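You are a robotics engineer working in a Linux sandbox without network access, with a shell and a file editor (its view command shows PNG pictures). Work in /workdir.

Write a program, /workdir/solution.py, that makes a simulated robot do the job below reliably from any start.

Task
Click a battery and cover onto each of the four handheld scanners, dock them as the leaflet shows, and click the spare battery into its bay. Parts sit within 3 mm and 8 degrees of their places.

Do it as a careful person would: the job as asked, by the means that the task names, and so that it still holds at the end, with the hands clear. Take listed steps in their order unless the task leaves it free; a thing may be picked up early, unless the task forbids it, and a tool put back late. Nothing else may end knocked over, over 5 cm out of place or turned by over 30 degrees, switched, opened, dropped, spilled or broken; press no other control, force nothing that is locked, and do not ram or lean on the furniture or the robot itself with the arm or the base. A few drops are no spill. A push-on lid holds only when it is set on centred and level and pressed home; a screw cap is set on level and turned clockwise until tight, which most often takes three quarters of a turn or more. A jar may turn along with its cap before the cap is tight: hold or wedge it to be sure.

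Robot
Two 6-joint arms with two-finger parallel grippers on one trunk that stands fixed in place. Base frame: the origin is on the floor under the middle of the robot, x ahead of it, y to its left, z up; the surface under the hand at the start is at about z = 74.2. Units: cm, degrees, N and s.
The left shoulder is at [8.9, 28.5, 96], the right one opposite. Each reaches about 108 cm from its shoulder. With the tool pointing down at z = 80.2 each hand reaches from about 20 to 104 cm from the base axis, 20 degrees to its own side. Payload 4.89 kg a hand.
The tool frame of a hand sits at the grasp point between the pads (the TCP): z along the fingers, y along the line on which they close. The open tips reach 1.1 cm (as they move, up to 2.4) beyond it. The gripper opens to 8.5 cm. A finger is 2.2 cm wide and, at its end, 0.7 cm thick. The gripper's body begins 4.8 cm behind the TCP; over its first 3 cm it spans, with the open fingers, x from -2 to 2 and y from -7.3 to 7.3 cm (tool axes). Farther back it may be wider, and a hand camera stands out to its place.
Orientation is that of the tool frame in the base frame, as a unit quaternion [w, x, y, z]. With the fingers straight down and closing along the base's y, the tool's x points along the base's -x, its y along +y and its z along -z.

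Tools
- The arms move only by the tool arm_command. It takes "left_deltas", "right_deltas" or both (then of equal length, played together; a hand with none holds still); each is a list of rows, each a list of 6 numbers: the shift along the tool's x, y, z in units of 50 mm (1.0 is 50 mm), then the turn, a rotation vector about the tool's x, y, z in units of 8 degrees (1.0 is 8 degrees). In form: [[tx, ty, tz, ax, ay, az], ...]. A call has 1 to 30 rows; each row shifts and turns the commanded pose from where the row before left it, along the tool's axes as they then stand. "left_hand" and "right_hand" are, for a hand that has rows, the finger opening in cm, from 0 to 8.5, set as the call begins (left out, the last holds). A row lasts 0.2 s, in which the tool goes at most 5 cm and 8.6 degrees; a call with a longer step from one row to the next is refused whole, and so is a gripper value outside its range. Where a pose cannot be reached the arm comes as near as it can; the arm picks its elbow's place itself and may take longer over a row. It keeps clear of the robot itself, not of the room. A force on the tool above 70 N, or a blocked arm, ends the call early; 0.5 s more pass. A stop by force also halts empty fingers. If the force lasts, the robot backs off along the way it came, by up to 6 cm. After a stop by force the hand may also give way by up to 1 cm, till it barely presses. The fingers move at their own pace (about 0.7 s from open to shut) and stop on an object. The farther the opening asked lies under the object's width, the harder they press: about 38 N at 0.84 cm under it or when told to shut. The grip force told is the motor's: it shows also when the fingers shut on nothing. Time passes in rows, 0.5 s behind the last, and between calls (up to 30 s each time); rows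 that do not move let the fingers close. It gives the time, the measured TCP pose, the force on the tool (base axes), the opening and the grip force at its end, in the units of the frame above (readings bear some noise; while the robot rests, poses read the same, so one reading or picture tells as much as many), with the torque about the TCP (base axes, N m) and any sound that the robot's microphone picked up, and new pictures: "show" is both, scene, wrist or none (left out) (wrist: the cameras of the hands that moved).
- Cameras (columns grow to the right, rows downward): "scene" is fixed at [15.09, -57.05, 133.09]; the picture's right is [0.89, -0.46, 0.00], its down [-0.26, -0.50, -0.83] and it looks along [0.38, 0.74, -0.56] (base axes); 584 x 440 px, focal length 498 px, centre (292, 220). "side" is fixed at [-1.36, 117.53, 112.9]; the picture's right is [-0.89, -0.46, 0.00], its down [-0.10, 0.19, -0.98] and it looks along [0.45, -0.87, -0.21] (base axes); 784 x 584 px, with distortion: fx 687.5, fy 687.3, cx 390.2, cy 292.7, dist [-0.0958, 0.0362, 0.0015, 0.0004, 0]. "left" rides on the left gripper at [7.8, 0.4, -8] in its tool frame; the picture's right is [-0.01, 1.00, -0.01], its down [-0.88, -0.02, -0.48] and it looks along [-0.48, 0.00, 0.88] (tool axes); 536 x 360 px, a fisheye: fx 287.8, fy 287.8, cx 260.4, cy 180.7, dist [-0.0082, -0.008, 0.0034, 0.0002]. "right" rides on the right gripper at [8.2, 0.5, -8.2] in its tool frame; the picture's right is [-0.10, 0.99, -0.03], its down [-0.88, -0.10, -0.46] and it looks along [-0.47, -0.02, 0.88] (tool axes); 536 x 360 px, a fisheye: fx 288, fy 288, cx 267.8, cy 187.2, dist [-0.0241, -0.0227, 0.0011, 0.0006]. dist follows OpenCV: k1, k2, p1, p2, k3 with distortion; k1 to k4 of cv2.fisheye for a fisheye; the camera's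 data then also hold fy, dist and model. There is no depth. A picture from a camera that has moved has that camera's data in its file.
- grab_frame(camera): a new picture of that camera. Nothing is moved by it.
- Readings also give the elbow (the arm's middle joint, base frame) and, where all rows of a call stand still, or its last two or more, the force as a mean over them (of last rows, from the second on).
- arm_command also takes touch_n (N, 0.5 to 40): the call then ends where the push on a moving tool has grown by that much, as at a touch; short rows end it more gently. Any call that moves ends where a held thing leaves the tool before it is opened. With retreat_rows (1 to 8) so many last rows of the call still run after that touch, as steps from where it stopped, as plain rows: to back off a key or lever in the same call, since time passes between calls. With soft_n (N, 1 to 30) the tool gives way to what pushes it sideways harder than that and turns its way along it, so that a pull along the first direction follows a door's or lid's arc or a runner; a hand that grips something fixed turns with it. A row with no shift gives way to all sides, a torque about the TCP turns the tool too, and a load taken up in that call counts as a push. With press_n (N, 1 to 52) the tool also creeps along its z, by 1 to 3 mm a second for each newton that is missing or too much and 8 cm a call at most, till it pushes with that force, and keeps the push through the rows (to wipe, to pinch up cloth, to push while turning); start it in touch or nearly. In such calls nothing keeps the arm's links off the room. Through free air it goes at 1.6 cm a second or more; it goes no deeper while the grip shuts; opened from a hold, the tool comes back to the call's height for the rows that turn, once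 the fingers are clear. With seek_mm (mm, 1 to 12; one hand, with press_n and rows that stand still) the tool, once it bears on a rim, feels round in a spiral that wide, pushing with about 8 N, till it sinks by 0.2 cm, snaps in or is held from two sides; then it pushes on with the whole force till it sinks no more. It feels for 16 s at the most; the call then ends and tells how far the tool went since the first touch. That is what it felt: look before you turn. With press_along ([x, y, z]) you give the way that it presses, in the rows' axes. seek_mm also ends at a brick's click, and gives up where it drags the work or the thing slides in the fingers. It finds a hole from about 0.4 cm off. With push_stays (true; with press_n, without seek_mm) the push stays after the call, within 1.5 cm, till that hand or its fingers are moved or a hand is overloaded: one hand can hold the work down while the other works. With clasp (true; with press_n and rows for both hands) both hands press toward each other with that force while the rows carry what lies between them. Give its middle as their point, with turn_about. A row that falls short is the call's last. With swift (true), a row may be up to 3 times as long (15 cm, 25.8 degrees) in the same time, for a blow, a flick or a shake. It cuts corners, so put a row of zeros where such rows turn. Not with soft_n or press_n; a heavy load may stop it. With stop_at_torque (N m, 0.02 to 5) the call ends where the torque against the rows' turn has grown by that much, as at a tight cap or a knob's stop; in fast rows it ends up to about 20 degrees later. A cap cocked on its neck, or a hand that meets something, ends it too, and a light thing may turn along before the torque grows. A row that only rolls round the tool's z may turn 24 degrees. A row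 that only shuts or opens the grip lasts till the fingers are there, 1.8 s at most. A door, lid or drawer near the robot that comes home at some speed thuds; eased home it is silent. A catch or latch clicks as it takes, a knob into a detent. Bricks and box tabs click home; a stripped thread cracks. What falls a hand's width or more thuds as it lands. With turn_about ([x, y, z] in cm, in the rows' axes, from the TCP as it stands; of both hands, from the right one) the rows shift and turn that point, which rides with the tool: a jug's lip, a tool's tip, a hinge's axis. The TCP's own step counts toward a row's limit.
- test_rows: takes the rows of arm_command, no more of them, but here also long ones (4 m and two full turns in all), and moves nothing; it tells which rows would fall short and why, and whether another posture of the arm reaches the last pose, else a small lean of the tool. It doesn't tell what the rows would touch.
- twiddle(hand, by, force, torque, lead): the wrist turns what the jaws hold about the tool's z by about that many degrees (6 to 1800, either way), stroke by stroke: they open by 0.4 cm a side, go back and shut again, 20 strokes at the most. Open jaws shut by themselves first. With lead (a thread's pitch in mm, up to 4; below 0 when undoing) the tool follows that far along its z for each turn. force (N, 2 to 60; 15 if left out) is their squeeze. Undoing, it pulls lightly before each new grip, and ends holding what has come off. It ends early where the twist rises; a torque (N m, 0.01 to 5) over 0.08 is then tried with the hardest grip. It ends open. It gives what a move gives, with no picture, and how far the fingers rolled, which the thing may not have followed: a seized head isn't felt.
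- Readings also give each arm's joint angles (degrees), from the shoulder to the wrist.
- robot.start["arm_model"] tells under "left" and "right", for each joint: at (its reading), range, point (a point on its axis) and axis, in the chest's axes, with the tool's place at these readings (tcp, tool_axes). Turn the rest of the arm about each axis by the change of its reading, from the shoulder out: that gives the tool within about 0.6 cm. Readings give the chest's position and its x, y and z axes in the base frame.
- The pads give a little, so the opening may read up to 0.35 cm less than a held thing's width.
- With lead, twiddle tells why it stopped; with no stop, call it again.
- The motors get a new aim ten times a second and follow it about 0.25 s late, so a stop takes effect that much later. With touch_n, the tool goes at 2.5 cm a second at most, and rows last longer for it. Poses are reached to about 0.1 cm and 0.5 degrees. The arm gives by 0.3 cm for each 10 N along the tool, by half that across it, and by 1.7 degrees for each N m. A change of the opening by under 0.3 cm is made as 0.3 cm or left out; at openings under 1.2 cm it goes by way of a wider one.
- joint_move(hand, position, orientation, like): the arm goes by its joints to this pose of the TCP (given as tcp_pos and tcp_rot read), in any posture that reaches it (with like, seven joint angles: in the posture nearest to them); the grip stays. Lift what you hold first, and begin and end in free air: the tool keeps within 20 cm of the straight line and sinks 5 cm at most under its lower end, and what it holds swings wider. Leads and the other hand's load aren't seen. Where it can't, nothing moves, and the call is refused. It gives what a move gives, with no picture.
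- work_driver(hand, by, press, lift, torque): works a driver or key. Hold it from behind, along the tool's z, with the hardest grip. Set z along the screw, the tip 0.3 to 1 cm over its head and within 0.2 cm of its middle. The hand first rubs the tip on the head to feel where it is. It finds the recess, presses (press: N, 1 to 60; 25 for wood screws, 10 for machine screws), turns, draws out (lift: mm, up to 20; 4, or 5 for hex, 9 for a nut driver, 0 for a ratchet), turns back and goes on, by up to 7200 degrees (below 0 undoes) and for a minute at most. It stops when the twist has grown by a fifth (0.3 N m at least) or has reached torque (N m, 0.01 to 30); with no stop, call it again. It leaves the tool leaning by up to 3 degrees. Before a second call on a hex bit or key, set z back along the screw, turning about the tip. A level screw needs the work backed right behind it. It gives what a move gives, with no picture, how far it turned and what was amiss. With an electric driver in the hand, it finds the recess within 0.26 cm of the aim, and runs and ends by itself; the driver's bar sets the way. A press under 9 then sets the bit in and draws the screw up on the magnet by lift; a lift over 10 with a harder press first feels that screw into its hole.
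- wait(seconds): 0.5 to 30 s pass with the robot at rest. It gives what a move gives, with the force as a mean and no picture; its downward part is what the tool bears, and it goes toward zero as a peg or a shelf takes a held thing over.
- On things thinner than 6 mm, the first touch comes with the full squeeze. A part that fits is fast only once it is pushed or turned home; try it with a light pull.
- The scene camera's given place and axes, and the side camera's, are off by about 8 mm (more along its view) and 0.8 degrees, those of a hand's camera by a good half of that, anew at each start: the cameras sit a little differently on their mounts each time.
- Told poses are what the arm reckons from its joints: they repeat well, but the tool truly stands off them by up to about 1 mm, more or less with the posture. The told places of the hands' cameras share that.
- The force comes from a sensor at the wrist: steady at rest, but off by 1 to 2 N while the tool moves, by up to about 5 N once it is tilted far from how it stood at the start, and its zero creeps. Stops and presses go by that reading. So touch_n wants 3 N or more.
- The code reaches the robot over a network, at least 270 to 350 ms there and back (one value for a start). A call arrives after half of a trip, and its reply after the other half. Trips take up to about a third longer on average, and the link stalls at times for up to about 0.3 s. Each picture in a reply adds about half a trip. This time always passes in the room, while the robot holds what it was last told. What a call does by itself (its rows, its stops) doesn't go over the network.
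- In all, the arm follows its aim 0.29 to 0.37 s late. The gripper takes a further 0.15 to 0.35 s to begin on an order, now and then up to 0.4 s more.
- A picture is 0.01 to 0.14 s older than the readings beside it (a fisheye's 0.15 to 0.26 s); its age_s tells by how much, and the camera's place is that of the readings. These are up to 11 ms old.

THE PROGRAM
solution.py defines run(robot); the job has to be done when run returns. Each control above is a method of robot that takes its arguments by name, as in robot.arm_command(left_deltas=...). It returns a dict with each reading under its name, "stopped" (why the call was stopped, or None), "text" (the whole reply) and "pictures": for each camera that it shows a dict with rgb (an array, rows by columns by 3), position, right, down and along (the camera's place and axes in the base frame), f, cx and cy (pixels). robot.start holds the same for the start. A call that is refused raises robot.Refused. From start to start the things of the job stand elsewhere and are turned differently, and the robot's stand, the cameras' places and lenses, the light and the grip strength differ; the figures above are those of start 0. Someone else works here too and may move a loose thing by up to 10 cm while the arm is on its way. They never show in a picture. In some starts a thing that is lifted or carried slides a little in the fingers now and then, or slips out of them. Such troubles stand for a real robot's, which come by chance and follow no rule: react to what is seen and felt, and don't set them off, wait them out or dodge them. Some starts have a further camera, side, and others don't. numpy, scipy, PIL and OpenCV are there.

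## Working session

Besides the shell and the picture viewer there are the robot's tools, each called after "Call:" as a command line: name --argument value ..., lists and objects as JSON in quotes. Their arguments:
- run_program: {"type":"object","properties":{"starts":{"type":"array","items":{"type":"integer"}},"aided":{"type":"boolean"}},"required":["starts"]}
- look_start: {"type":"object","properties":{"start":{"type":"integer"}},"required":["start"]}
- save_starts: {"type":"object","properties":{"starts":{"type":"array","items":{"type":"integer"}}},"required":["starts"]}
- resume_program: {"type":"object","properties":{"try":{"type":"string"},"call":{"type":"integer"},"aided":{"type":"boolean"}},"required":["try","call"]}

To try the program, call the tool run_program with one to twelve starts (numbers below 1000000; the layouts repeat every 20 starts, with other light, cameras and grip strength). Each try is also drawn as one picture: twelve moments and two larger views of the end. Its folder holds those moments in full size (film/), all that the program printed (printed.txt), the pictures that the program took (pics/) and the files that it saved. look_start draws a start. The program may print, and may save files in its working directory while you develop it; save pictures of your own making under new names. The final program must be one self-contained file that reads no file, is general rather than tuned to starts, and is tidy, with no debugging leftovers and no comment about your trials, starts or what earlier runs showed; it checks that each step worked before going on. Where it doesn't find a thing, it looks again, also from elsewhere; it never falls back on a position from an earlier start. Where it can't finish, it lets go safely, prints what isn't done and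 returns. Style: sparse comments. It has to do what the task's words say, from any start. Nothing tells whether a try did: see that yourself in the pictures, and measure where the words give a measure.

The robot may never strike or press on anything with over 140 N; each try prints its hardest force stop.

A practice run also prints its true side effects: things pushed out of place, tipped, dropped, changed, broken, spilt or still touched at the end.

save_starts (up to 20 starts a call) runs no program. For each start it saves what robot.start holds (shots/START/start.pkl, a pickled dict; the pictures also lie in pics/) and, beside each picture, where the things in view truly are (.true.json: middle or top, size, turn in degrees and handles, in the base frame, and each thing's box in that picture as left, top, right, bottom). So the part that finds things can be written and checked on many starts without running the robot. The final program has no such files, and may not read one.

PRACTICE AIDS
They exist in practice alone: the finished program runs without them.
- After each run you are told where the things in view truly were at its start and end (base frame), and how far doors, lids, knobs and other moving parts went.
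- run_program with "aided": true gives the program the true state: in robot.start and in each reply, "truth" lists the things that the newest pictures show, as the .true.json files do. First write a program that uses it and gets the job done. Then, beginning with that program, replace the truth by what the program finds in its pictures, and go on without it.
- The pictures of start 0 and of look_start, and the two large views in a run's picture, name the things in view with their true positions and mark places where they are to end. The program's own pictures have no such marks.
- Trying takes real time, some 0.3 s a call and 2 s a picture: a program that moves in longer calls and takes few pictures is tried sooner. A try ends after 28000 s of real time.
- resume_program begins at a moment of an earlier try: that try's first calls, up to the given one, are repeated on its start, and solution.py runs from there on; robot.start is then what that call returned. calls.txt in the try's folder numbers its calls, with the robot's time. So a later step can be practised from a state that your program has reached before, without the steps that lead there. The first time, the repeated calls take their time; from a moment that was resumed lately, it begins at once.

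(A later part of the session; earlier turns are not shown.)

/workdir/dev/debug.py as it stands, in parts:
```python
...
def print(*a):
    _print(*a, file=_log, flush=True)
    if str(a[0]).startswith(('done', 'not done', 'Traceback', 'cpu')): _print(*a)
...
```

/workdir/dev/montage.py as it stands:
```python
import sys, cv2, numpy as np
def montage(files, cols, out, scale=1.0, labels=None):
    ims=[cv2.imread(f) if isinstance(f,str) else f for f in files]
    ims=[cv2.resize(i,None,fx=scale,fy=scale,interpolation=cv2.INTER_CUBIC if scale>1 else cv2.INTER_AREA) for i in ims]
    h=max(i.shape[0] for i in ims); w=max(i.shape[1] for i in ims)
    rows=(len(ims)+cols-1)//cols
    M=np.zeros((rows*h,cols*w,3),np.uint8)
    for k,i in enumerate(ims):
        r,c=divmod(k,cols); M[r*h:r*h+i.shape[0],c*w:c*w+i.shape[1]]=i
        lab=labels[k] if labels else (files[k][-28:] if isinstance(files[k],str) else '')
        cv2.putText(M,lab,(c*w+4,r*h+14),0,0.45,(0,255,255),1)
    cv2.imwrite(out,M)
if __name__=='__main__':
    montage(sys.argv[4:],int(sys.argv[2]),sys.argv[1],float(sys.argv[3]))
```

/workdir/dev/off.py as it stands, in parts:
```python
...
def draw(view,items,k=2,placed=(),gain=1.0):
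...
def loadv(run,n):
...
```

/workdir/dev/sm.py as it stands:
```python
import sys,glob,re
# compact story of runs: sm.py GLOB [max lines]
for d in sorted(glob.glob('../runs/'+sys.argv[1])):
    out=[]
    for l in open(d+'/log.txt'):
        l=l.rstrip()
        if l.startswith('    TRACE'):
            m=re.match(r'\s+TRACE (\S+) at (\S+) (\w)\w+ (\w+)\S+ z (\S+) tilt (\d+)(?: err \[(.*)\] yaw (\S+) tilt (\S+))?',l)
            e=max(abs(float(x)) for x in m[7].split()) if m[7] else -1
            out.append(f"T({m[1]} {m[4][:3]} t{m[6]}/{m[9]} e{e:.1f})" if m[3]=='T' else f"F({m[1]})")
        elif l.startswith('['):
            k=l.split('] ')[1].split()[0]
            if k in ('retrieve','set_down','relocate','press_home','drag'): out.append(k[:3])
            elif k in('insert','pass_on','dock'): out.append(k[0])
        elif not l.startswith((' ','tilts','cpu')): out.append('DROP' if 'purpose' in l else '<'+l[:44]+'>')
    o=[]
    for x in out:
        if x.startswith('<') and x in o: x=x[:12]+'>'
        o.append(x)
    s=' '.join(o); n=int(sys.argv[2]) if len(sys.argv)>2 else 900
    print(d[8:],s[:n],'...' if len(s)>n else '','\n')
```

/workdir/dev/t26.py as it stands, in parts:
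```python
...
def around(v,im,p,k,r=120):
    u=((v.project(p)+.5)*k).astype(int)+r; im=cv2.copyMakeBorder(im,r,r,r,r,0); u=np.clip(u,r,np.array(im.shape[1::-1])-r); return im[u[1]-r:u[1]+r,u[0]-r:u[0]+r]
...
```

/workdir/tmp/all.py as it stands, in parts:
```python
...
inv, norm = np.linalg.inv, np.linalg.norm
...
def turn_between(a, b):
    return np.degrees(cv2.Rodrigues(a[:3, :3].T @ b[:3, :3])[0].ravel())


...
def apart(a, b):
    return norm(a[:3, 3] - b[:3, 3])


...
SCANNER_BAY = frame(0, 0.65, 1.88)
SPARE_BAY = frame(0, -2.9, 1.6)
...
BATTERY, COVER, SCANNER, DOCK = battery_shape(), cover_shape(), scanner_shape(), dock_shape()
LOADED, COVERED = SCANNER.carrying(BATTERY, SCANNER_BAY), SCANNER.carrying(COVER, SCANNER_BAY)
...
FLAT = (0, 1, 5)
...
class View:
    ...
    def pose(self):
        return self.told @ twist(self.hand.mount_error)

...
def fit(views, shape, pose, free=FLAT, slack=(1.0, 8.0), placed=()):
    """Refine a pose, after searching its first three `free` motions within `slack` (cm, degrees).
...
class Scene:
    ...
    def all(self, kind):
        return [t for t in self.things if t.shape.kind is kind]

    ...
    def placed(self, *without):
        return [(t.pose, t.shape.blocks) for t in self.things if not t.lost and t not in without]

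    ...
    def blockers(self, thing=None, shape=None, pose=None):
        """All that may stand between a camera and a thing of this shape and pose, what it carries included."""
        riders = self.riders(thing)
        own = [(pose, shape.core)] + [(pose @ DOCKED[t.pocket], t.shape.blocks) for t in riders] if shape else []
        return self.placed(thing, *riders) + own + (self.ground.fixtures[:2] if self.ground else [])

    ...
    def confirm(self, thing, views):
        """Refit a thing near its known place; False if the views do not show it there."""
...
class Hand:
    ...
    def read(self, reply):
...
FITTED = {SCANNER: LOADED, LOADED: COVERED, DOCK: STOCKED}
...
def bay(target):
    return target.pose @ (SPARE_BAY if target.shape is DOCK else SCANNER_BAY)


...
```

```bash
cd /workdir/dev && python3 sm.py '026_*' 1150
```

```text
026_start240 i i i DROP T(v24-27 BAT t0/0 e0.1) i i i i DROP T(v39-42 COV t0/0 e0.1) i i DROP T(v48-51 COV t15/14 e0.1) ret i i p d DROP T(v60-63 COV t0/0 e0.1) p d p d p DROP T(v72-75 COV t0/0 e0.1) p d p d i DROP T(v89-92 BAT t90/90 e0.1) ret i set i <done>  

026_start242 i i i DROP T(v22-25 BAT t0/0 e0.1) i i i i DROP T(v37-40 COV t18/18 e0.0) ret i i DROP T(v45-48 COV t0/0 e0.0) ret i i DROP T(v53-54 COV t177/180 e0.1) ret i set T(v56-59 COV t90/90 e0.0) ret i set i p d p d p d p DROP T(v74-77 COV t0/0 e0.1) p d i <done>  

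026_start243 i i <the battery slipped out of the right hand> T(v19-22 BAT t0/0 e0.1) i i DROP T(v28-31 BAT t177/0 e7.0) ret i set T(v33-36 BAT t90/90 e0.1) ret i set i i i DROP T(v45-48 COV t162/162 e0.2) ret i set T(v50-53 COV t90/90 e0.0) ret i set i DROP T(v56-59 COV t179/40 e9.7) ret i set T(v61-64 COV t90/90 e0.0) ret i set i i i DROP F(v73-76) F(v78-81) F(v83-85) <a cover is nowhere to be seen> F(v91-94) F(v96-99) <a cover is > T(v106-109 COV t26/26 e0.1) ret i i <the cover slipped out of the right hand> T(v114-115 COV t0/0 e0.1) i DROP T(v118-121 COV t166/165 e0.1) ret i set T(v123-126 COV t90/90 e0.1) ret i set i p d p d DROP T(v136-139 COV t0/0 e0.1) p d rel dra T(v144-147 COV t0/0 e0.1) p DROP T(v150-153 COV t21/21 e0.1) ret dra T(v155-158 COV t0/0 e0.1) p d rel dra T(v163-166 COV t0/0 e0.1) p d i DROP T(v178-181 BAT t0/0 e0.1) i <done>  

026_start244 <the right hand missed the battery> i DROP T(v24-27 BAT t0/0 e0.1) i DROP T(v30-33 BAT t24/0 e19.8) ret i i DROP T(v38-40 BAT t154/0 e2.0) ret i set T(v42-45 BAT t179/0 e9.2) ret i set T(v47-50 BAT t90/0 e9.8) ret i set T(v52-55 BAT t0/0 e12.9) i i i i i DROP T(v70-73 COV t180/0 e3.9) ret i set T(v75-78 COV t90/0 e5.0) ret i set i i DROP T(v84-87 COV t155/0 e22.9) ret i set T(v89-92 COV t0/0 e3.8) i <a cover is no longer in its place> F(v98-101) F(v102-105) F(v107-110) F(v112-115) F(v120-123) <a cover is nowhere to be seen> F(v125-128) F(v129-132) F(v134-137) F(v143-146) <a cover is > F(v148-151) F(v152-155) F(v162-165) <a cover is > F(v167-170) F(v171-174) F(v177-180) F(v185-188) F(v189-192) <a cover is > F(v194-197) F(v198-201) F(v204-207) F(v212-215) <a cover is > F(v217-220) T(v221-224 COV t141/0 e11.3) ret dra F(v226-229) F(v230-233) <a cover is > F(v241-244) F(v245-248) F(v255-258) <a cover is > F(v260-263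) F(v264-267) <a cover is > F(v275-278) F(v279-282) <a cover is > F(v290-293) F(v294-297) F(v304-307) <a cover is > F(v309-312) F(v313-316) <a cover is > F(v324-327) F(v328-331) <a cover is > <not done: 1 covers to fit, 4 sca ... 

026_start245 i i <the left hand missed the battery> i DROP T(v24-27 BAT t23/23 e0.0) ret i i i i i DROP T(v41-44 COV t0/0 e0.0) i DROP T(v47-50 COV t0/0 e0.1) ret i i p d DROP T(v59-62 COV t28/28 e0.1) ret dra T(v64-67 COV t21/21 e0.1) ret dra T(v69-72 COV t23/23 e0.1) ret dra T(v74-77 COV t20/20 e0.1) ret <the right hand missed the scanner> T(v79-82 COV t20/20 e0.1) ret <the right h> T(v84-87 COV t20/20 e0.1) ret <the right h> T(v89-92 COV t20/20 e0.1) ret <the right h> T(v94-97 COV t20/20 e0.1) ret <the right h> T(v99-102 COV t20/20 e0.1) ret <the right h> T(v104-107 COV t20/20 e0.1) ret <the right h> T(v109-112 COV t20/20 e0.1) ret <the right h> <not done: 4 scanners to dock, 4 scanners to >  

026_start246 i DROP T(v18-21 BAT t0/0 e0.1) i DROP T(v24-27 BAT t178/0 e8.4) ret i set T(v29-32 BAT t90/90 e0.1) ret i set T(v34-37 BAT t5/5 e0.1) ret i i DROP T(v42-45 BAT t179/61 e13.4) ret i set T(v47-50 BAT t91/90 e0.2) ret i set T(v52-55 BAT t0/0 e0.1) i i i i DROP T(v68-71 COV t90/90 e0.1) ret i i DROP T(v76-79 COV t167/168 e0.1) ret i set T(v81-84 COV t90/90 e0.1) ret i set T(v86-89 COV t0/0 e0.1) i DROP T(v92-95 COV t139/138 e0.1) ret i set T(v97-100 COV t0/0 e0.1) i i i p d DROP F(v113-116) F(v117-120) F(v122-125) F(v131-134) <a scanner is nowhere to be seen> F(v136-139) F(v140-143) F(v145-148) T(v154-157 COV t91/90 e0.1) ret dra T(v159-162 COV t3/3 e0.2) ret p d p DROP T(v167-170 COV t8/8 e0.1) ret p d <the right hand missed the scanner> <a scanner is no longer in its place> F(v177-180) <a scanner i> F(v188-191) <a scanner i> F(v199-202) T(v209-212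 COV t103/104 e0.1) ret dra T(v214-217 COV t89/90 e0.0) ret dra T(v219-222 COV t88/90 e0.1) ret dra T(v224-227 COV t89/90 e0.1) ret dra T(v229-232 COV t89/90 e0.1) ret dra T(v234-237 COV t90/90 e0.1) ret dra T(v239-242 COV t89/90 e0.1) ret dra T(v244-247 COV t90/90 e0.1) ret dra T(v249-252 CO ... 

026_start247 i i i DROP T(v21-24 BAT t178/180 e0.1) ret i set T(v26-29 BAT t90/90 e0.0) ret i set i i i i DROP T(v41-44 COV t0/0 e0.1) i i DROP T(v50-53 COV t18/18 e0.0) ret i i DROP T(v58-59 COV t179/180 e0.1) ret i set T(v61-64 COV t90/90 e0.1) ret i p d p d p d p DROP F(v78-81) F(v82-84) F(v91-92) <a scanner is nowhere to be seen> F(v94-97) F(v98-100) <a scanner i> F(v108-111) F(v112-114) <a scanner i> F(v122-125) F(v126-128) F(v135-136) <a scanner i> F(v138-141) F(v143-145) <a scanner i> F(v152-155) F(v156-158) <a scanner i> F(v166-169) F(v170-172) F(v179-180) <a scanner i> F(v182-185) F(v186-188) <a scanner i> F(v196-199) F(v200-202) <a scanner i> F(v210-213) F(v215-217) F(v223-224) <a scanner i> F(v226-229) F(v230-232) <a scanner i> F(v240-243) F(v244-246) <a scanner i> F(v254-257) F(v258-260) F(v267-268) <a scanner i> <not done: 1 scanners to dock, 4 scanners to >  

026_start250 i DROP T(v17-20 BAT t21/21 e0.0) ret i i DROP T(v25-28 BAT t177/176 e0.0) ret i set <the battery slipped out of the right hand> T(v30-33 BAT t0/0 e0.1) i i DROP T(v39-42 BAT t0/0 e0.1) i i i DROP T(v51-54 COV t0/0 e0.1) i i i i DROP T(v66-69 COV t127/127 e0.1) ret i set T(v71-74 COV t0/0 e0.1) <the cover slipped out of the right hand> T(v77-80 COV t0/0 e0.1) i <the scanner slipped out of the left hand> T(v86-89 COV t0/0 e0.1) p DROP T(v92-95 COV t0/0 e0.1) p d p d p d p d i <done>  
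```

```bash
cd /workdir/runs && sed -n 1,175p 026_start244/log.txt | grep -v nudge | grep -v ' search ' | cut -c1-170 | head -130
```

```text
[0s #0] survey
[0s #0] overview
    v12 confirm DOCK(72.4,-7.9,-100) True sup 0.94 shown 0.84 err [ 0.04 -0.01 -0.09] yaw -0.3 tilt 0
[72s #27] inspect . 21
[109s #30] inspect . 21
[114s #32] overview
[138s #42] inspect . 21
[156s #44] pick right BATTERY(55.4,-29.9,100) grip(w3.6,p1.8,lean0,c0.0)
    v20 confirm BATTERY(55.4,-29.8,100) True sup 1.00 shown 1.00 err [-0.01 -0.02 -0.14] yaw -0.0 tilt 0
      #48 touch_n=6.0 z=77.92 F=[-0.3, -0.2, 1.5] op=5.44 heard=None 
the right hand missed the battery
[168s #49] hunt BATTERY(55.4,-29.8,100)
[168s #49] inspect . 32.0 0
    v21 FIND BATTERY(53.0,-34.8,101) True err [-0.06 -0.03 -0.14] yaw 0.6 tilt 0
[170s #51] pick right BATTERY(53.0,-34.8,101) grip(w3.6,p1.8,lean0,c0.0)
    v22 confirm BATTERY(53.1,-34.8,101) True sup 1.00 shown 1.00 err [-0.01 -0.   -0.14] yaw 0.5 tilt 0
[184s #57] insert right [SCANNER(53.5,-19.6,-106)]
    DROP BATTERY(52.9,-24.2,-144) z 82.2
      #60 touch_n=None z=84.66 F=[-0.9, 1.0, 0.4] op=8.53 heard=thud None
dropped on purpose
[193s #60] hunt BATTERY(52.9,-24.2,-144)
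[193s #60] inspect . 32.0 0
    v23 FIND COVER(47.1,-25.4,80) False err [-17.05  12.07  -0.16] yaw -69.2 tilt 0
    v23 FIND COVER(74.1,-38.3,29) False err [-0.06 -0.04 -0.16] yaw 0.6 tilt 0
    v23 FIND COVER(64.1,-37.5,149) False err [-0.03 -0.02 -0.16] yaw -0.4 tilt 0
[197s #62] circle . 20.8
[197s #62] inspect . 20.8
    v27 FIND COVER(61.8,18.2,163) False err [-0.15 -0.02 -0.16] yaw -0.0 tilt 0
    v27 FIND COVER(47.1,-25.4,80) False err [-17.05  12.07  -0.16] yaw -69.2 tilt 0
    v27 FIND COVER(74.1,-38.3,29) False err [-0.06 -0.04 -0.16] yaw 0.6 tilt 0
    TRACE v24-27 at 54.4,-26.0 True BATTERY(54.4,-26.0,-130) z 0.0 tilt 0 err [-0.01 -0.06 -0.14] yaw 0.3 tilt 0
[217s #70] pick left BATTERY(89.8,19.8,107) grip(w3.6,p1.8,lean0,c0.0)
    v28 confirm BATTERY(89.9,19.7,108) True sup 1.00 shown 1.00 err [-0.03 -0.06 -0.14] yaw 0.5 tilt 0
[241s #77] insert left [SCANNER(54.0,-10.0,-97)]
    DROP BATTERY(54.6,-11.2,-99) z 82.8
dropped on purpose
[252s #80] hunt BATTERY(54.6,-11.2,-99)
[252s #80] inspect . 32.0 0
[262s #83] circle . 20.8
[262s #83] inspect . 20.8
    v33 FIND BATTERY(78.4,22.0,166) False err [-0.04 -0.01 -0.14] yaw -0.4 tilt 0
    v33 FIND COVER(47.1,-25.4,80) False err [-17.05  12.07  -0.16] yaw -69.2 tilt 0
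    TRACE v30-33 at 60.2,-6.1 True BATTERY(59.8,-6.4,-12) z 1.2 tilt 24 err [ 5.44 19.78  1.01] yaw -62.2 tilt 0
[282s #91] retrieve BATTERY(59.8,-6.4,-12)
[282s #91] pick right BATTERY(59.8,-6.4,-12) grip(w3.6,p1.8,lean30,c0.0)
[304s #97] insert right [SCANNER(53.7,-19.4,-106) SCANNER(54.1,-10.0,-97) SCANNER(59.1,8.3,-99) SCANNER(55.7,0.5,-102)]
    v34 grip BATTERY shift [ 0.    0.01 -0.12] turn [ 0.34 -0.    0.01] sup 1.00/1.00 shown 1.00 err [-0.    6.32  5.52] yaw 23.6 tilt 0
    v34 confirm SCANNER(53.6,-19.5,-106) True sup 0.97 shown 0.64 err [-0.05 -0.12 -0.09] yaw 0.4 tilt 0
      #102 touch_n=6.0 z=79.35 F=[-0.6, -0.2, -2.2] op=3.59 heard=snap 
    v35 confirm LOADED(53.7,-19.6,-106) True sup 0.99 shown 0.95 err [ 0.04 -0.21 -0.09] yaw -0.1 tilt 0
[326s #106] pick right BATTERY(86.4,-3.3,142) grip(w3.6,p1.8,lean0,c0.0)
    v36 confirm BATTERY(86.1,-3.5,143) True sup 1.00 shown 1.00 err [ 0.02 -0.08 -0.14] yaw -0.3 tilt 0
[348s #113] insert right [SCANNER(55.7,0.5,-102)]
    DROP BATTERY(78.3,-3.8,-156) z 83.6
dropped on purpose
[356s #116] hunt BATTERY(78.3,-3.8,-156)
[356s #116] inspect . 32.0 0
[362s #118] circle . 20.8
[362s #118] inspect . 20.8
    TRACE v38-40 at 86.9,-5.4 True BATTERY(86.9,-5.4,-175) z 1.4 tilt 154 err [ 1.09 -2.   -0.01] yaw 42.4 tilt 0
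[377s #124] retrieve BATTERY(86.9,-5.4,-175)
[377s #124] pick right BATTERY(86.9,-5.4,-175) grip(w5.6,p1.8,lean165,c1.5)
[394s #129] insert right [SCANNER(54.1,-10.1,-97) SCANNER(59.2,8.2,-99) SCANNER(55.7,0.5,-102)]
[394s #129] set_down right
      #131 touch_n=6.0 z=78.05 F=[-0.7, 0.6, 0.7] op=5.61 heard=None 
[407s #133] hunt BATTERY(44.9,-34.3,-150)
[407s #133] inspect . 32.0 0
    v41 FIND COVER(47.1,-25.4,80) False err [-17.05  12.07  -0.16] yaw -69.2 tilt 0
[409s #135] circle . 20.8
[409s #135] inspect . 20.8
    v45 FIND COVER(61.7,18.2,162) False err [-0.25  0.01 -0.16] yaw -1.2 tilt 0
    v45 FIND COVER(47.1,-25.4,80) False err [-17.05  12.07  -0.16] yaw -69.2 tilt 0
    v45 FIND COVER(64.1,-37.5,148) False err [-0.    0.03 -0.16] yaw -0.5 tilt 0
    TRACE v42-45 at 45.2,-33.8 True BATTERY(45.2,-34.0,28) z 1.4 tilt 179 err [-9.18 -8.15 -0.08] yaw -21.7 tilt 0
[440s #145] retrieve BATTERY(45.2,-34.0,28)
[440s #145] pick right BATTERY(45.2,-34.0,28) grip(w5.6,p1.8,lean150,c1.5)
[465s #151] insert right [SCANNER(53.9,-10.0,-97) SCANNER(59.0,8.1,-99) SCANNER(55.7,0.9,-103)]
[465s #151] set_down right
      #155 touch_n=4.0 z=76.87 F=[-1.8, 0.9, 3.6] op=5.61 heard=None 
[486s #157] hunt BATTERY(51.4,-35.4,-15)
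[486s #157] inspect . 32.0 0
    v46 FIND COVER(47.1,-25.4,80) False err [-17.05  12.07  -0.16] yaw -69.2 tilt 0
[488s #159] circle . 20.8
[488s #159] inspect . 20.8
    v50 FIND SCANNER(59.0,8.1,-99) False err [-0.24 -0.19 -0.09] yaw 0.3 tilt 0
    v50 FIND COVER(47.1,-25.4,80) False err [-17.05  12.07  -0.16] yaw -69.2 tilt 0
    TRACE v47-50 at 50.7,-35.4 True BATTERY(51.4,-35.4,-86) z 1.9 tilt 90 err [-3.53 -9.83  1.09] yaw 43.8 tilt 0
[508s #167] retrieve BATTERY(51.4,-35.4,-86)
[508s #167] pick right BATTERY(51.4,-35.4,-86) grip(w5.6,p0.9,lean75,c2.2)
[525s #172] insert right [SCANNER(54.0,-10.2,-97) SCANNER(59.0,8.1,-99) SCANNER(55.7,0.4,-102)]
[525s #172] set_down right
      #175 touch_n=4.0 z=77.15 F=[-1.4, 1.4, 3.0] op=5.61 heard=None 
[541s #177] hunt BATTERY(43.5,-38.7,-150)
[541s #177] inspect . 32.0 0
    v51 FIND COVER(47.1,-25.4,80) False err [-17.05  12.07  -0.16] yaw -69.2 tilt 0
[544s #179] circle . 20.8
[544s #179] inspect . 20.8
    v55 FIND SCANNER(59.0,8.1,-99) False err [-0.24 -0.19 -0.09] yaw 0.3 tilt 0
    v55 FIND SCANNER(55.7,0.4,-102) False err [ 0.04 -0.11 -0.09] yaw 1.0 tilt 0
    v55 FIND COVER(47.1,-25.4,80) False err [-17.05  12.07  -0.16] yaw -69.2 tilt 0
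    TRACE v52-55 at 43.3,-38.7 True BATTERY(43.3,-38.8,-150) z 0.0 tilt 0 err [-11.12 -12.86  -0.14] yaw -20.1 tilt 0
[578s #189] pick left BATTERY(56.4,23.4,2) grip(w5.6,p1.8,lean0,c1.5)
    v56 confirm BATTERY(56.6,23.2,1) True sup 1.00 shown 1.00 err [ 0.04 -0.01 -0.14] yaw -0.2 tilt 0
[600s #196] insert left [SCANNER(59.0,8.1,-99)]
    v57 grip BATTERY shift [-0.07  0.01 -0.02] turn [-0.   -0.26  0.08] sup 1.00/1.00 shown 1.00 err [  3.06 -15.11   5.49] yaw 80.7 tilt 0
    v57 confirm SCANNER(59.1,8.3,-99) True sup 0.96 shown 0.72 err [-0.09 -0.01 -0.09] yaw 0.4 tilt 0
      #200 touch_n=6.0 z=78.83 F=[-1.1, 0.4, -0.1] op=5.61 heard=None 
      #204 touch_n=None z=78.83 F=[-2.7, 0.4, 2.0] op=5.61 heard=pop None
    v58 confirm LOADED(59.2,8.2,-98) True sup 0.89 shown 0.94 err [-0.03 -0.11 -0.09] yaw 0.7 tilt 0
[622s #207] pick right BATTERY(43.3,-38.8,-150) grip(w3.6,p1.8,lean12,c0.0)
    v59 confirm BATTERY(43.3,-38.8,-150) True sup 1.00 shown 1.00 err [-11.13 -12.85  -0.14] yaw -20.0 tilt 0
[640s #214] insert right [SCANNER(54.0,-9.5,-98)]
    v60 grip BATTERY shift [-0.   -0.01 -0.  ] turn [-0.05  0.    0.1 ] sup 0.97/0.97 shown 1.00 err [ 0.26 16.32  5.56] yaw 31.4 tilt 0
    v60 confirm SCANNER(54.0,-10.0,-97) True sup 0.90 shown 0.44 err [-0.06 -0.03 -0.09] yaw 0.0 tilt 0
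      #218 touch_n=6.0 z=79.18 F=[-0.6, 0.5, 0.0] op=3.59 heard=snap 
    v61 confirm LOADED(54.0,-10.0,-97) True sup 1.00 shown 0.97 err [-0.11 -0.03 -0.09] yaw -0.0 tilt 0
[654s #222] pick left BATTERY(78.3,22.0,165) grip(w5.6,p1.8,lean0,c1.5)
    v62 confirm BATTERY(78.4,21.9,166) True sup 1.00 shown 1.00 err [ 0.03 -0.11 -0.14] yaw -0.2 tilt 0
[673s #229] insert left [SCANNER(55.7,0.4,-102)]
    v63 grip BATTERY shift [ 0.06 -0.01 -0.07] turn [ 0.    0.04 -0.02] sup 1.00/1.00 shown 1.00 err [ -0.23 -23.03   5.5 ] yaw 77.2 tilt 0
    v63 confirm SCANNER(55.6,0.5,-102) True sup 0.97 shown 0.71 err [-0.09 -0.   -0.09] yaw 0.9 tilt 0
      #233 touch_n=6.0 z=78.82 F=[0.3, -0.2, 0.5] op=5.61 heard=None 
      #238 touch_n=None z=78.8 F=[-0.6, 0.7, -0.6] op=5.61 heard=pop None
    v64 confirm LOADED(55.2,0.6,-102) True sup 0.96 shown 0.88 err [-0.55  0.08 -0.09] yaw 1.0 tilt 0
[698s #241] pick left COVER(61.7,18.2,162) grip(w4.74,p1.8,lean0,c0.0)
    v65 confirm COVER(61.8,18.1,163) True sup 1.00 shown 1.00 err [-0.09 -0.13 -0.16] yaw -0.1 tilt 0
[716s #247] insert left [LOADED(59.2,8.2,-98)]
    v66 grip COVER shift [-0.01  0.03  0.01] turn [0.67 0.   0.1 ] sup 0.89/0.89 shown 0.98 err [ -2.01 -10.07   5.56] yaw -81.2 tilt 0
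    v66 confirm LOADED(59.2,8.3,-99) True sup 0.88 shown 0.24 err [ 0.   -0.01 -0.09] yaw 0.4 tilt 0
```

View /workdir/runs/026_start244/film.png

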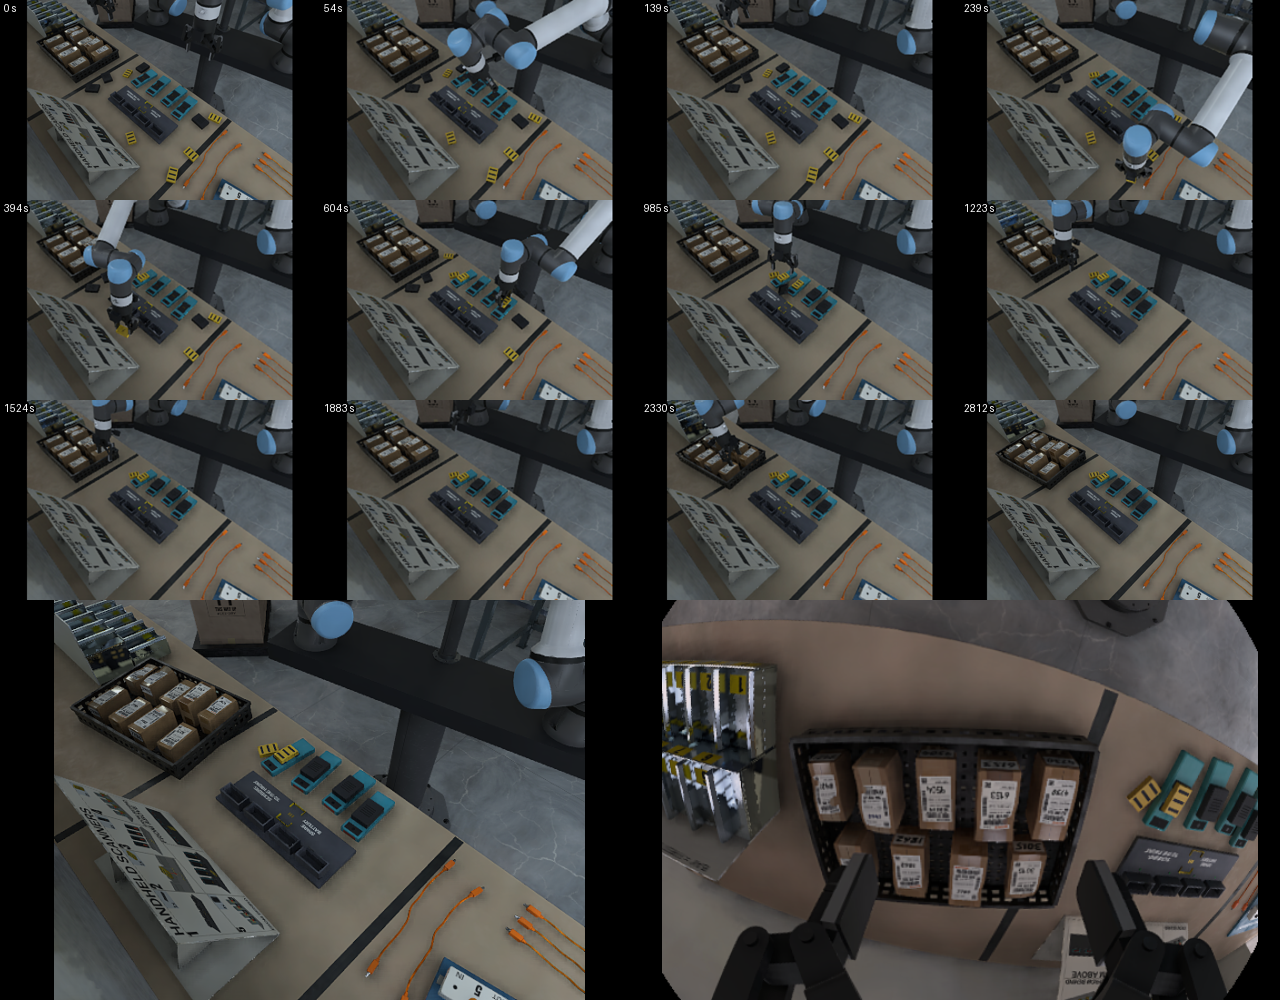

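```bash
cd /workdir/runs && grep -c "heard=pop" */log.txt | grep -v ':0'; grep -B6 -A3 "heard=pop" 026_start244/log.txt | cut -c1-150 | head -40; grep -n "pop" 026_start244/calls.txt | head -3 | cut -c1-400; head -20 026_start244/log.txt | grep search | cut -c1-200
```

```text
015_start202/log.txt:1
020_start216/log.txt:1
024_start222/log.txt:1
026_start244/log.txt:2
    v57 grip BATTERY shift [-0.07  0.01 -0.02] turn [-0.   -0.26  0.08] sup 1.00/1.00 shown 1.00 err [  3.06 -15.11   5.49] yaw 80.7 tilt 0
    v57 confirm SCANNER(59.1,8.3,-99) True sup 0.96 shown 0.72 err [-0.09 -0.01 -0.09] yaw 0.4 tilt 0
      #200 touch_n=6.0 z=78.83 F=[-1.1, 0.4, -0.1] op=5.61 heard=None 
      #201 nudge [59.73  8.1  78.81] [-3.53  2.02 10.08] False
      #202 nudge [59.76  8.07 78.8 ] [-3.52  1.72 19.  ] False
      #203 nudge [59.76  8.07 78.79] [-3.73  1.27 29.88] True
      #204 touch_n=None z=78.83 F=[-2.7, 0.4, 2.0] op=5.61 heard=pop None
      #204 nudge [59.77  8.05 78.83] [-2.71  0.4   2.39] True
    v58 confirm LOADED(59.2,8.2,-98) True sup 0.89 shown 0.94 err [-0.03 -0.11 -0.09] yaw 0.7 tilt 0
[622s #207] pick right BATTERY(43.3,-38.8,-150) grip(w3.6,p1.8,lean12,c0.0)
--
    v63 confirm SCANNER(55.6,0.5,-102) True sup 0.97 shown 0.71 err [-0.09 -0.   -0.09] yaw 0.9 tilt 0
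      #233 touch_n=6.0 z=78.82 F=[0.3, -0.2, 0.5] op=5.61 heard=None 
      #234 nudge [56.28  0.4  78.8 ] [-1.8   1.63  8.22] False
      #235 nudge [56.28  0.4  78.8 ] [-3.63  1.33 19.55] False
      #236 nudge [56.28  0.4  78.79] [-2.73  2.11 29.99] False
      #237 nudge [56.28  0.4  78.78] [-4.5   3.56 39.21] True
      #238 touch_n=None z=78.8 F=[-0.6, 0.7, -0.6] op=5.61 heard=pop None
      #238 nudge [56.27  0.4  78.8 ] [-1.06  0.75  0.46] True
    v64 confirm LOADED(55.2,0.6,-102) True sup 0.96 shown 0.88 err [-0.55  0.08 -0.09] yaw 1.0 tilt 0
[698s #241] pick left COVER(61.7,18.2,162) grip(w4.74,p1.8,lean0,c0.0)
    v13 search COVER []
    v14 search COVER []
    v19 search COVER [(0.7, 64.1, -37.5, 149)]
    v21 search BATTERY [(0.92, 53.0, -34.8, 101)]
```

```bash
cd /workdir/runs && for d in 015_start202 020_start216 024_start222; do echo $d; grep -B10 -A2 "heard=pop" $d/log.txt | cut -c1-150 ; done; echo; grep -h "pick .*BATTERY.*w5.6\|pick .*COVER(.*w6.74" 0[12]*/log.txt | wc -l;  grep -h "pick .*BATTERY.*w3.6\|pick .*COVER(.*w4.74" 0[12]*/log.txt | wc -l; grep -ho "heard=[a-zA-Z ,]* " */log.txt | cut -d' ' -f1 | sort | uniq -c; sed -n 200,206p 026_start244/calls.txt | cut -c1-250
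```

```text
015_start202
    v22 confirm LOADED(60.0,2.1,-108) True sup 0.95 shown 0.97 err [-0.06 -0.02 -0.03] yaw -0.2 tilt 0
[197s #78] pick right BATTERY(79.9,-1.9,77) grip(w5.6,p1.8,lean0,c1.5)
    v23 confirm BATTERY(79.8,-1.8,77) True sup 1.00 shown 1.00 err [ 0.03  0.09 -0.08] yaw -0.3 tilt 0
[211s #84] insert right [SCANNER(59.1,15.3,-78)]
    v24 grip BATTERY shift [-0.01  0.05  0.01] turn [0.   0.11 0.  ] sup 1.00/1.00 shown 1.00 err [ 0.06 -0.04 -0.05] yaw -0.2 tilt 0
    v24 confirm SCANNER(59.2,15.3,-78) True sup 0.93 shown 0.71 err [ 0.06 -0.01 -0.03] yaw -0.4 tilt 0
      #88 touch_n=6 z=78.74 F=[1.0, -0.3, 0.9] op=5.59 heard=None 
      #89 nudge [59.78 15.45 78.71] [-0.6  -1.93  9.58] False
      #90 nudge [59.79 15.46 78.7 ] [-0.3  -2.6  17.29] False
      #91 nudge [59.79 15.45 78.69] [-3.48 -2.62 27.11] True
      #92 touch_n=None z=78.74 F=[-0.1, -0.9, 3.8] op=5.59 heard=pop None
      #92 nudge [59.78 15.46 78.74] [-0.03 -0.75  3.99] True
    v25 confirm LOADED(59.2,15.4,-78) True sup 0.89 shown 0.87 err [ 0.06 -0.04 -0.03] yaw 0.1 tilt 0
020_start216
      #72 nudge [51.22 -4.91 78.31] [-0.33  0.04  1.04] True
    v21 confirm LOADED(50.1,-5.0,-83) True sup 1.00 shown 0.97 err [-0.    0.07 -0.06] yaw -0.0 tilt 0
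[199s #75] pick right BATTERY(93.5,-0.8,72) grip(w5.6,p1.8,lean28,c9.3)
    v22 confirm BATTERY(93.5,-0.6,72) True sup 1.00 shown 1.00 err [ 0.09  0.2  -0.11] yaw -0.2 tilt 0
[214s #81] insert right [SCANNER(50.7,7.3,-86)]
    v23 grip BATTERY shift [-0.15  0.04  0.02] turn [ 0.   -0.13 -0.28] sup 0.95/0.95 shown 1.00 err [ 0.08 -0.08  0.01] yaw 0.2 tilt 0
    v23 confirm SCANNER(50.8,7.2,-86) True sup 0.87 shown 1.00 err [ 0.05 -0.07 -0.06] yaw -0.0 tilt 0
      #86 touch_n=6 z=78.29 F=[-1.4, -0.4, 1.5] op=5.6 heard=None 
      #87 nudge [51.35  8.13 78.26] [-1.68 -1.39 11.28] False
      #88 nudge [51.34  8.16 78.18] [-2.98 -3.03 21.59] True
      #89 touch_n=None z=78.26 F=[-1.4, -0.7, 3.8] op=5.6 heard=pop None
      #89 nudge [51.3   8.12 78.26] [-1.29 -0.64  4.17] True
    v24 confirm LOADED(50.8,7.2,-85) True sup 0.86 shown 0.90 err [-0.02 -0.21 -0.06] yaw 1.0 tilt 0
024_start222
      #69 nudge [59.56 23.41 79.  ] [ 0.04 -0.4   0.72] True
    v21 confirm LOADED(58.9,23.2,-73) True sup 1.00 shown 0.97 err [ 0.01  0.04 -0.03] yaw -0.2 tilt 0
[199s #72] pick right BATTERY(79.9,-1.9,77) grip(w5.6,p1.8,lean0,c1.5)
    v22 confirm BATTERY(79.8,-1.8,77) True sup 1.00 shown 1.00 err [ 0.02  0.12 -0.08] yaw -0.2 tilt 0
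[218s #79] insert right [SCANNER(59.9,2.1,-108)]
    v23 grip BATTERY shift [0.03 0.03 0.03] turn [-0.   -0.35  0.26] sup 1.00/1.00 shown 1.00 err [ 0.   -0.09  0.03] yaw 0.3 tilt 0
    v23 confirm SCANNER(59.9,2.1,-108) True sup 0.94 shown 0.66 err [-0.03  0.02 -0.03] yaw -0.1 tilt 0
      #83 touch_n=6 z=78.78 F=[0.0, 1.1, 0.8] op=5.61 heard=None 
      #84 nudge [60.58  1.9  78.71] [-1.12  0.78  9.39] True
      #85 nudge [60.54  1.92 78.71] [-0.3   0.99  0.49] True
      #86 touch_n=None z=78.71 F=[-0.2, 1.1, 0.3] op=6.63 heard=pop None
    v24 confirm LOADED(60.1,2.1,-108) True sup 0.90 shown 0.86 err [ 0.   -0.07 -0.03] yaw 0.0 tilt 0
[237s #88] pick right COVER(58.6,-8.4,148) grip(w4.74,p1.8,lean0,c0.0)

71
518
    755 heard=None
      5 heard=pop
     72 heard=snap
      6 heard=thud
200 609.1 s arm_command
201 611.3 s arm_command
202 613.5 s arm_command
203 615.7 s arm_command
204 617.8 s arm_command
205 619.9 s arm_command
206 621.5 s arm_command
```

```bash
cd /workdir/dev && cat > t33.py <<'E'
from t26 import *
ims=[]
for a in sys.argv[1:]:
    r,n=a.split(':'); v,sc=loadv(r,int(n)); t=min(sc.all(SCANNER),key=lambda t:norm(t.pose[:2,3]-v.tool[:2,3]))
    b=t.pose@SCANNER_BAY
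    ps,s1,_=fit([v],SCANNER,t.pose,FLAT,(.5,4),sc.blockers(t,LOADED,t.pose))
    pb,s2,_=fit([v],BATTERY,b,(0,1,5,2,3,4),(.5,4),sc.placed(t)+[(b,BATTERY.core)])
    d=inv(ps@SCANNER_BAY)@pb; print(a,d[:3,3],turn_between(np.eye(4),d),round(s1,2),round(s2,2))
    for u in v.truth:
        if norm(np.array(u['centre'][:2])-b[:2,3])<2: print('    ',u['name'],u['centre'],u['yaw'],u['tilt'])
    im=draw(v,[(LOADED,ps)],3,sc.blockers(t,LOADED,t.pose),1.4); ims.append(around(v,im,b[:3,3],3,230))
montage(ims,3,'../tmp/m1.png',1,['']*len(ims))
E
OMP_NUM_THREADS=1 python3 t33.py 026_start244:58 026_start244:64 015_start202:25 020_start216:24 024_start222:24 024_start222:21
```

```text
026_start244:58 [-0.02 -0.    0.15] [-0.28  0.39  0.01] 0.92 1.0
     handheld scanner [59.2, 8.3, 75.7] -99.0 0
026_start244:64 [ 0.02 -0.03  0.08] [ 0.4  -0.35 -0.34] 0.91 1.0
     handheld scanner [55.7, 0.5, 75.7] -103.0 0
015_start202:25 [0.   0.   0.14] [-0.03  1.01 -0.15] 0.9 1.0
     handheld scanner [59.1, 15.4, 75.6] -78.0 0
     scanner battery [59.7, 15.5, 77.1] 102.0 0
020_start216:24 [ 0.04 -0.06  0.14] [ 0.03 -0.1   0.31] 0.81 1.0
     handheld scanner [50.8, 7.4, 74.8] -86.0 0
     scanner battery [51.4, 7.4, 76.3] 94.0 0
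024_start222:24 [-0.03 -0.07  0.17] [-0.19  0.48 -0.27] 0.95 1.0
     handheld scanner [60.1, 2.2, 75.6] -108.0 0
     scanner battery [60.7, 2.0, 77.1] 72.0 0
024_start222:21 [ 0.01 -0.03  0.01] [ 0.01 -0.27  0.55] 1.0 1.0
     handheld scanner [58.9, 23.2, 75.6] -73.0 0
     scanner battery [59.5, 23.4, 77.0] -73.0 0
```

View /workdir/tmp/m1.png

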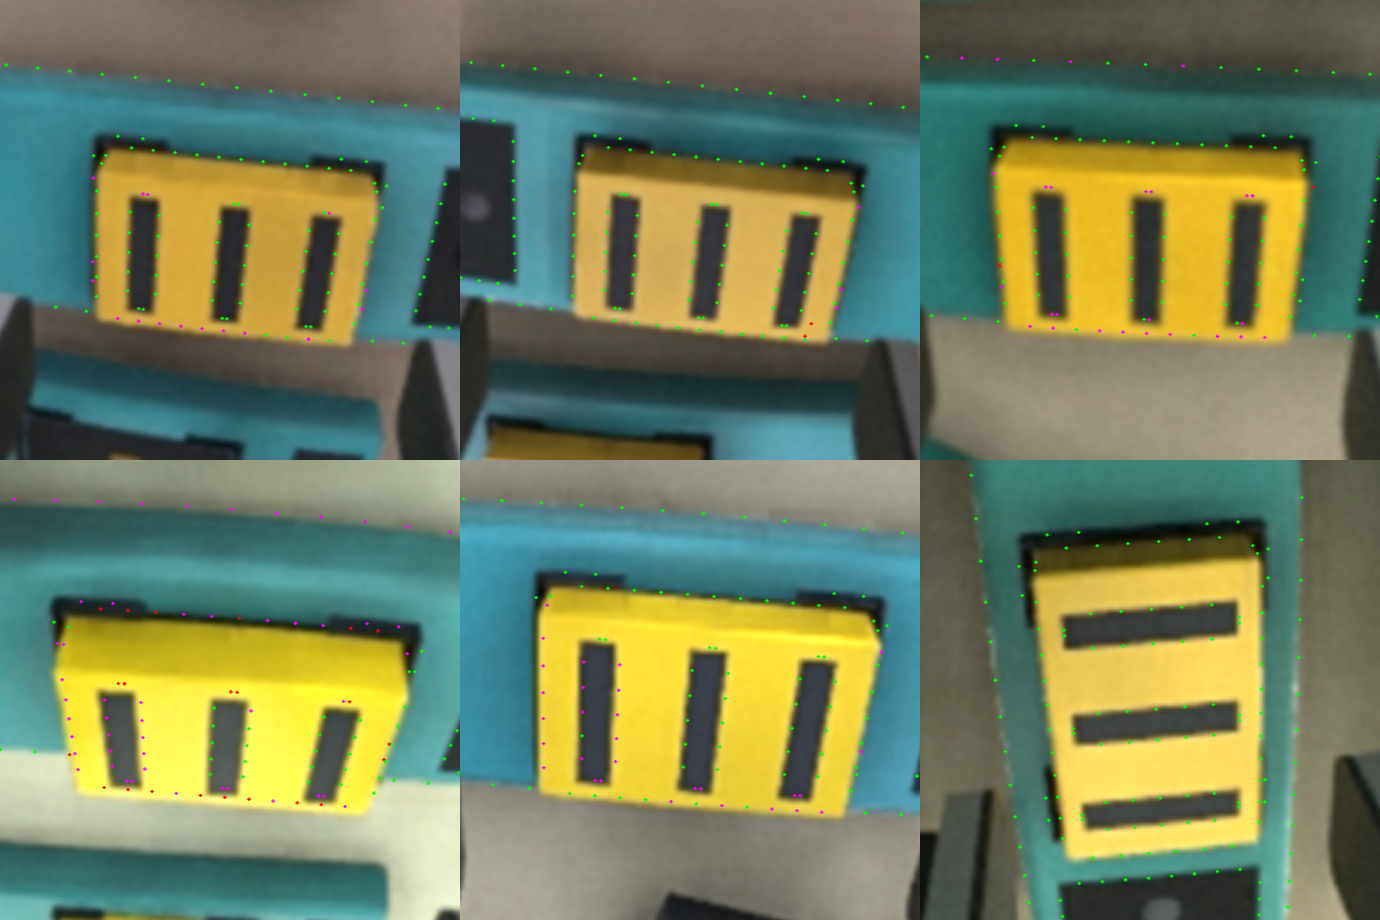

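```bash
cd /workdir/dev && cat > t34.py <<'E'
from off import *
R={}
for d in sorted(glob.glob('../runs/'+sys.argv[1])):
    r=d[8:]; L=open(d+'/log.txt').read().split('\n'); touched=False
    for l in L:
        if l.startswith('['): kind=l.split('] ')[1].split()[0]; touched=False; pop=False
        if 'touch_n=6' in l and kind in('insert','press_home'): touched=True
        if 'pop' in l: pop=True
        m=re.match(r'\s+v(\d+) confirm (\w+)\(([-\d.]+),([-\d.]+)',l)
        if m and touched:
            touched=False
            v,sc=loadv(r,int(m[1])); sh=globals()[m[2]]; t=min(sc.all(sh.kind),key=lambda t:norm(t.pose[:2,3]-(float(m[3]),float(m[4]))))
            loose=[p for p in sc.things if p.shape in(BATTERY,COVER) and apart(p.pose,bay(t))<.3]
            part=loose[0].shape if loose else sh.part
            if part is None: continue
            for p in loose: sc.things.remove(p); sh=t.shape=FITTED[sh]
            sc.confirm(t,[v]); seat=SPARE_BAY if sh.kind is DOCK else SCANNER_BAY
            ps,s1,_=fit([v],sh.kind,t.pose,FLAT,(.3,2),sc.blockers(t,sh,t.pose)); b=ps@seat
            pb,s2,_=fit([v],part,b,(0,1,5,2),(.3,2),sc.placed(t)+[(b,part.core)])
            e=(inv(b)@pb)[:3,3]
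            R.setdefault((m[2] if not loose else part.name,'loose' if loose else 'pop' if pop else 'ok'),[]).append(e)
            if not pop and not loose and abs(e).max()>.09: print(r,m[1],m[2],e,round(s1,2),round(s2,2))
for k,e in R.items(): e=np.array(e); print(k,len(e),e.mean(0),e.std(0),e.min(0),e.max(0))
E
OMP_NUM_THREADS=1 python3 t34.py '02[046]_*' | tail -50
```

```text
020_start213 110 STOCKED [-0.04  0.01 -0.1 ] 0.74 0.97
020_start214 30 COVERED [ 0.03 -0.14  0.12] 0.96 0.85
020_start214 33 COVERED [-0.   -0.03  0.11] 1.0 0.92
020_start214 39 COVERED [ 0.03 -0.1   0.09] 1.0 0.91
020_start215 38 COVERED [ 0.06 -0.06  0.11] 1.0 0.82
020_start215 57 STOCKED [-0.05 -0.1  -0.04] 0.78 0.94
020_start220 26 LOADED [-0.   -0.09  0.11] 1.0 1.0
020_start220 35 COVERED [ 0.03 -0.09  0.09] 1.0 0.86
020_start220 38 COVERED [ 0.01 -0.1   0.04] 0.96 0.92
020_start221 19 LOADED [0.   0.01 0.16] 1.0 1.0
020_start221 25 LOADED [-0.   -0.1   0.08] 0.96 1.0
020_start221 28 COVERED [ 0.01 -0.2   0.18] 0.94 0.93
020_start221 31 COVERED [ 0.02 -0.03  0.11] 1.0 1.0
020_start221 34 COVERED [ 0.01 -0.12  0.09] 1.0 0.93
020_start221 37 COVERED [-0.01 -0.16  0.17] 0.94 0.93
024_start218 44 COVERED [ 0.01 -0.12  0.05] 0.83 0.93
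024_start218 67 STOCKED [ 0.08  0.03 -0.1 ] 0.63 0.97
024_start223 58 STOCKED [ 0.07  0.01 -0.15] 0.59 0.94
024_start225 34 COVERED [ 0.    0.02 -0.09] 0.95 0.93
024_start225 57 STOCKED [ 0.01  0.03 -0.14] 0.55 0.96
024_start228 63 LOADED [0.01 0.   0.1 ] 1.0 1.0
024_start228 69 COVERED [ 0.   -0.15  0.11] 0.95 0.88
024_start228 72 COVERED [-0.01 -0.17  0.16] 0.88 0.9
024_start228 75 COVERED [ 0.   -0.05  0.12] 1.0 0.79
024_start228 98 STOCKED [-0.05 -0.09 -0.01] 0.65 0.95
024_start230 35 COVERED [-0.   -0.09  0.08] 1.0 0.93
024_start230 58 STOCKED [ 0.06 -0.02 -0.09] 0.8 0.97
024_start231 62 STOCKED [-0.03  0.03 -0.13] 0.79 0.96
024_start233 59 STOCKED [ 0.06 -0.02 -0.1 ] 0.65 0.95
026_start240 21 LOADED [-0.01 -0.12  0.11] 0.92 1.0
026_start240 45 COVERED [-0.   -0.17  0.1 ] 0.94 0.92
026_start242 34 COVERED [-0.01 -0.13  0.08] 0.95 0.93
026_start243 67 COVERED [-0.01 -0.06  0.09] 1.0 0.93
026_start243 70 COVERED [-0.   -0.06  0.1 ] 1.0 0.93
026_start243 111 COVERED [-0.   -0.1   0.02] 0.95 0.95
026_start243 129 COVERED [-0.01 -0.06  0.1 ] 1.0 0.93
026_start243 184 STOCKED [ 0.02 -0.01 -0.11] 0.64 0.97
026_start244 95 COVERED [-0.01 -0.1   0.05] 1.0 0.93
026_start245 35 COVERED [ 0.02 -0.11  0.11] 0.87 0.86
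026_start247 38 COVERED [ 0.01 -0.1   0.08] 1.0 0.93
026_start247 47 COVERED [ 0.01 -0.12  0.1 ] 1.0 0.93
026_start247 55 COVERED [ 0.04 -0.04  0.11] 1.0 0.99
026_start250 48 LOADED [ 0.01 -0.02  0.1 ] 0.98 1.0
026_start250 114 STOCKED [ 0.04  0.05 -0.11] 0.74 0.96
('LOADED', 'ok') 120 [-0.   -0.04  0.04] [0.01 0.02 0.04] [-0.01 -0.12 -0.07] [0.02 0.02 0.16]
('COVERED', 'ok') 122 [ 0.01 -0.06  0.04] [0.02 0.03 0.05] [-0.09 -0.2  -0.09] [0.07 0.02 0.18]
('STOCKED', 'ok') 23 [ 0.01 -0.04 -0.08] [0.04 0.05 0.04] [-0.05 -0.11 -0.15] [ 0.08  0.05 -0.01]
('battery', 'loose') 4 [-0.   -0.06  0.18] [0.02 0.04 0.03] [-0.03 -0.1   0.14] [0.02 0.   0.22]
('LOADED', 'pop') 4 [ 0.01 -0.04  0.11] [0.02 0.03 0.04] [-0.01 -0.06  0.05] [0.04 0.   0.15]
('cover', 'loose') 4 [ 0.   -0.08  0.16] [0.01 0.02 0.03] [-0.01 -0.11  0.12] [ 0.02 -0.05  0.21]
```

```bash
cd /workdir/runs && for w in "BATTERY.*w3.6" "BATTERY.*w5.6"; do echo "== $w"; grep -h -A11 "pick .*$w" 024_start22[3-7]/log.txt 024_start23*/log.txt | grep "nudge\|touch_n\|pick" | awk '/pick/{printf "\n%s %s: ", $4, $6} /touch_n/{printf "%s %s | ", $3, $8} /nudge/{gsub(/[\[\]]/," "); printf "%s F%d %s| ", $5,$8,substr($9,1,1)}' | grep F | grep "w[35].6" | head -9; done
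```

```text
== BATTERY.*w3.6
left grip(w3.6,p1.8,lean0,c0.0): z=78.11 heard=None | 77.99 F10 T| 77.99 F0 T| 
right grip(w3.6,p1.8,lean0,c0.0): z=78.19 heard=None | 78.16 F11 F| 78.08 F17 T| 78.09 F1 T| 
left grip(w3.6,p1.8,lean0,c0.0): z=78.08 heard=snap | 78.11 F-1 T| 
left grip(w3.6,p1.8,lean0,c0.0): z=78.02 heard=None | 78. F9 F| 77.9 F18 T| 77.9 F0 T| 
left grip(w3.6,p1.8,lean12,c1.4): z=77.94 heard=None | 77.89 F8 F| 77.83 F16 T| 77.83 F0 T| 
right grip(w3.6,p1.8,lean0,c0.0): z=79.03 heard=snap | 79.05 F-2 T| 
left grip(w3.6,p1.8,lean0,c0.0): z=79.13 heard=None | 79.03 F7 T| 79.04 F1 T| 
left grip(w3.6,p1.8,lean0,c0.0): z=79.08 heard=None | 79.06 F8 F| 78.95 F17 T| 78.96 F0 T| 
right grip(w3.6,p1.8,lean0,c0.0): z=79.19 heard=None | 79.16 F9 F| 79.06 F19 T| 79.06 F1 T| 
== BATTERY.*w5.6
```

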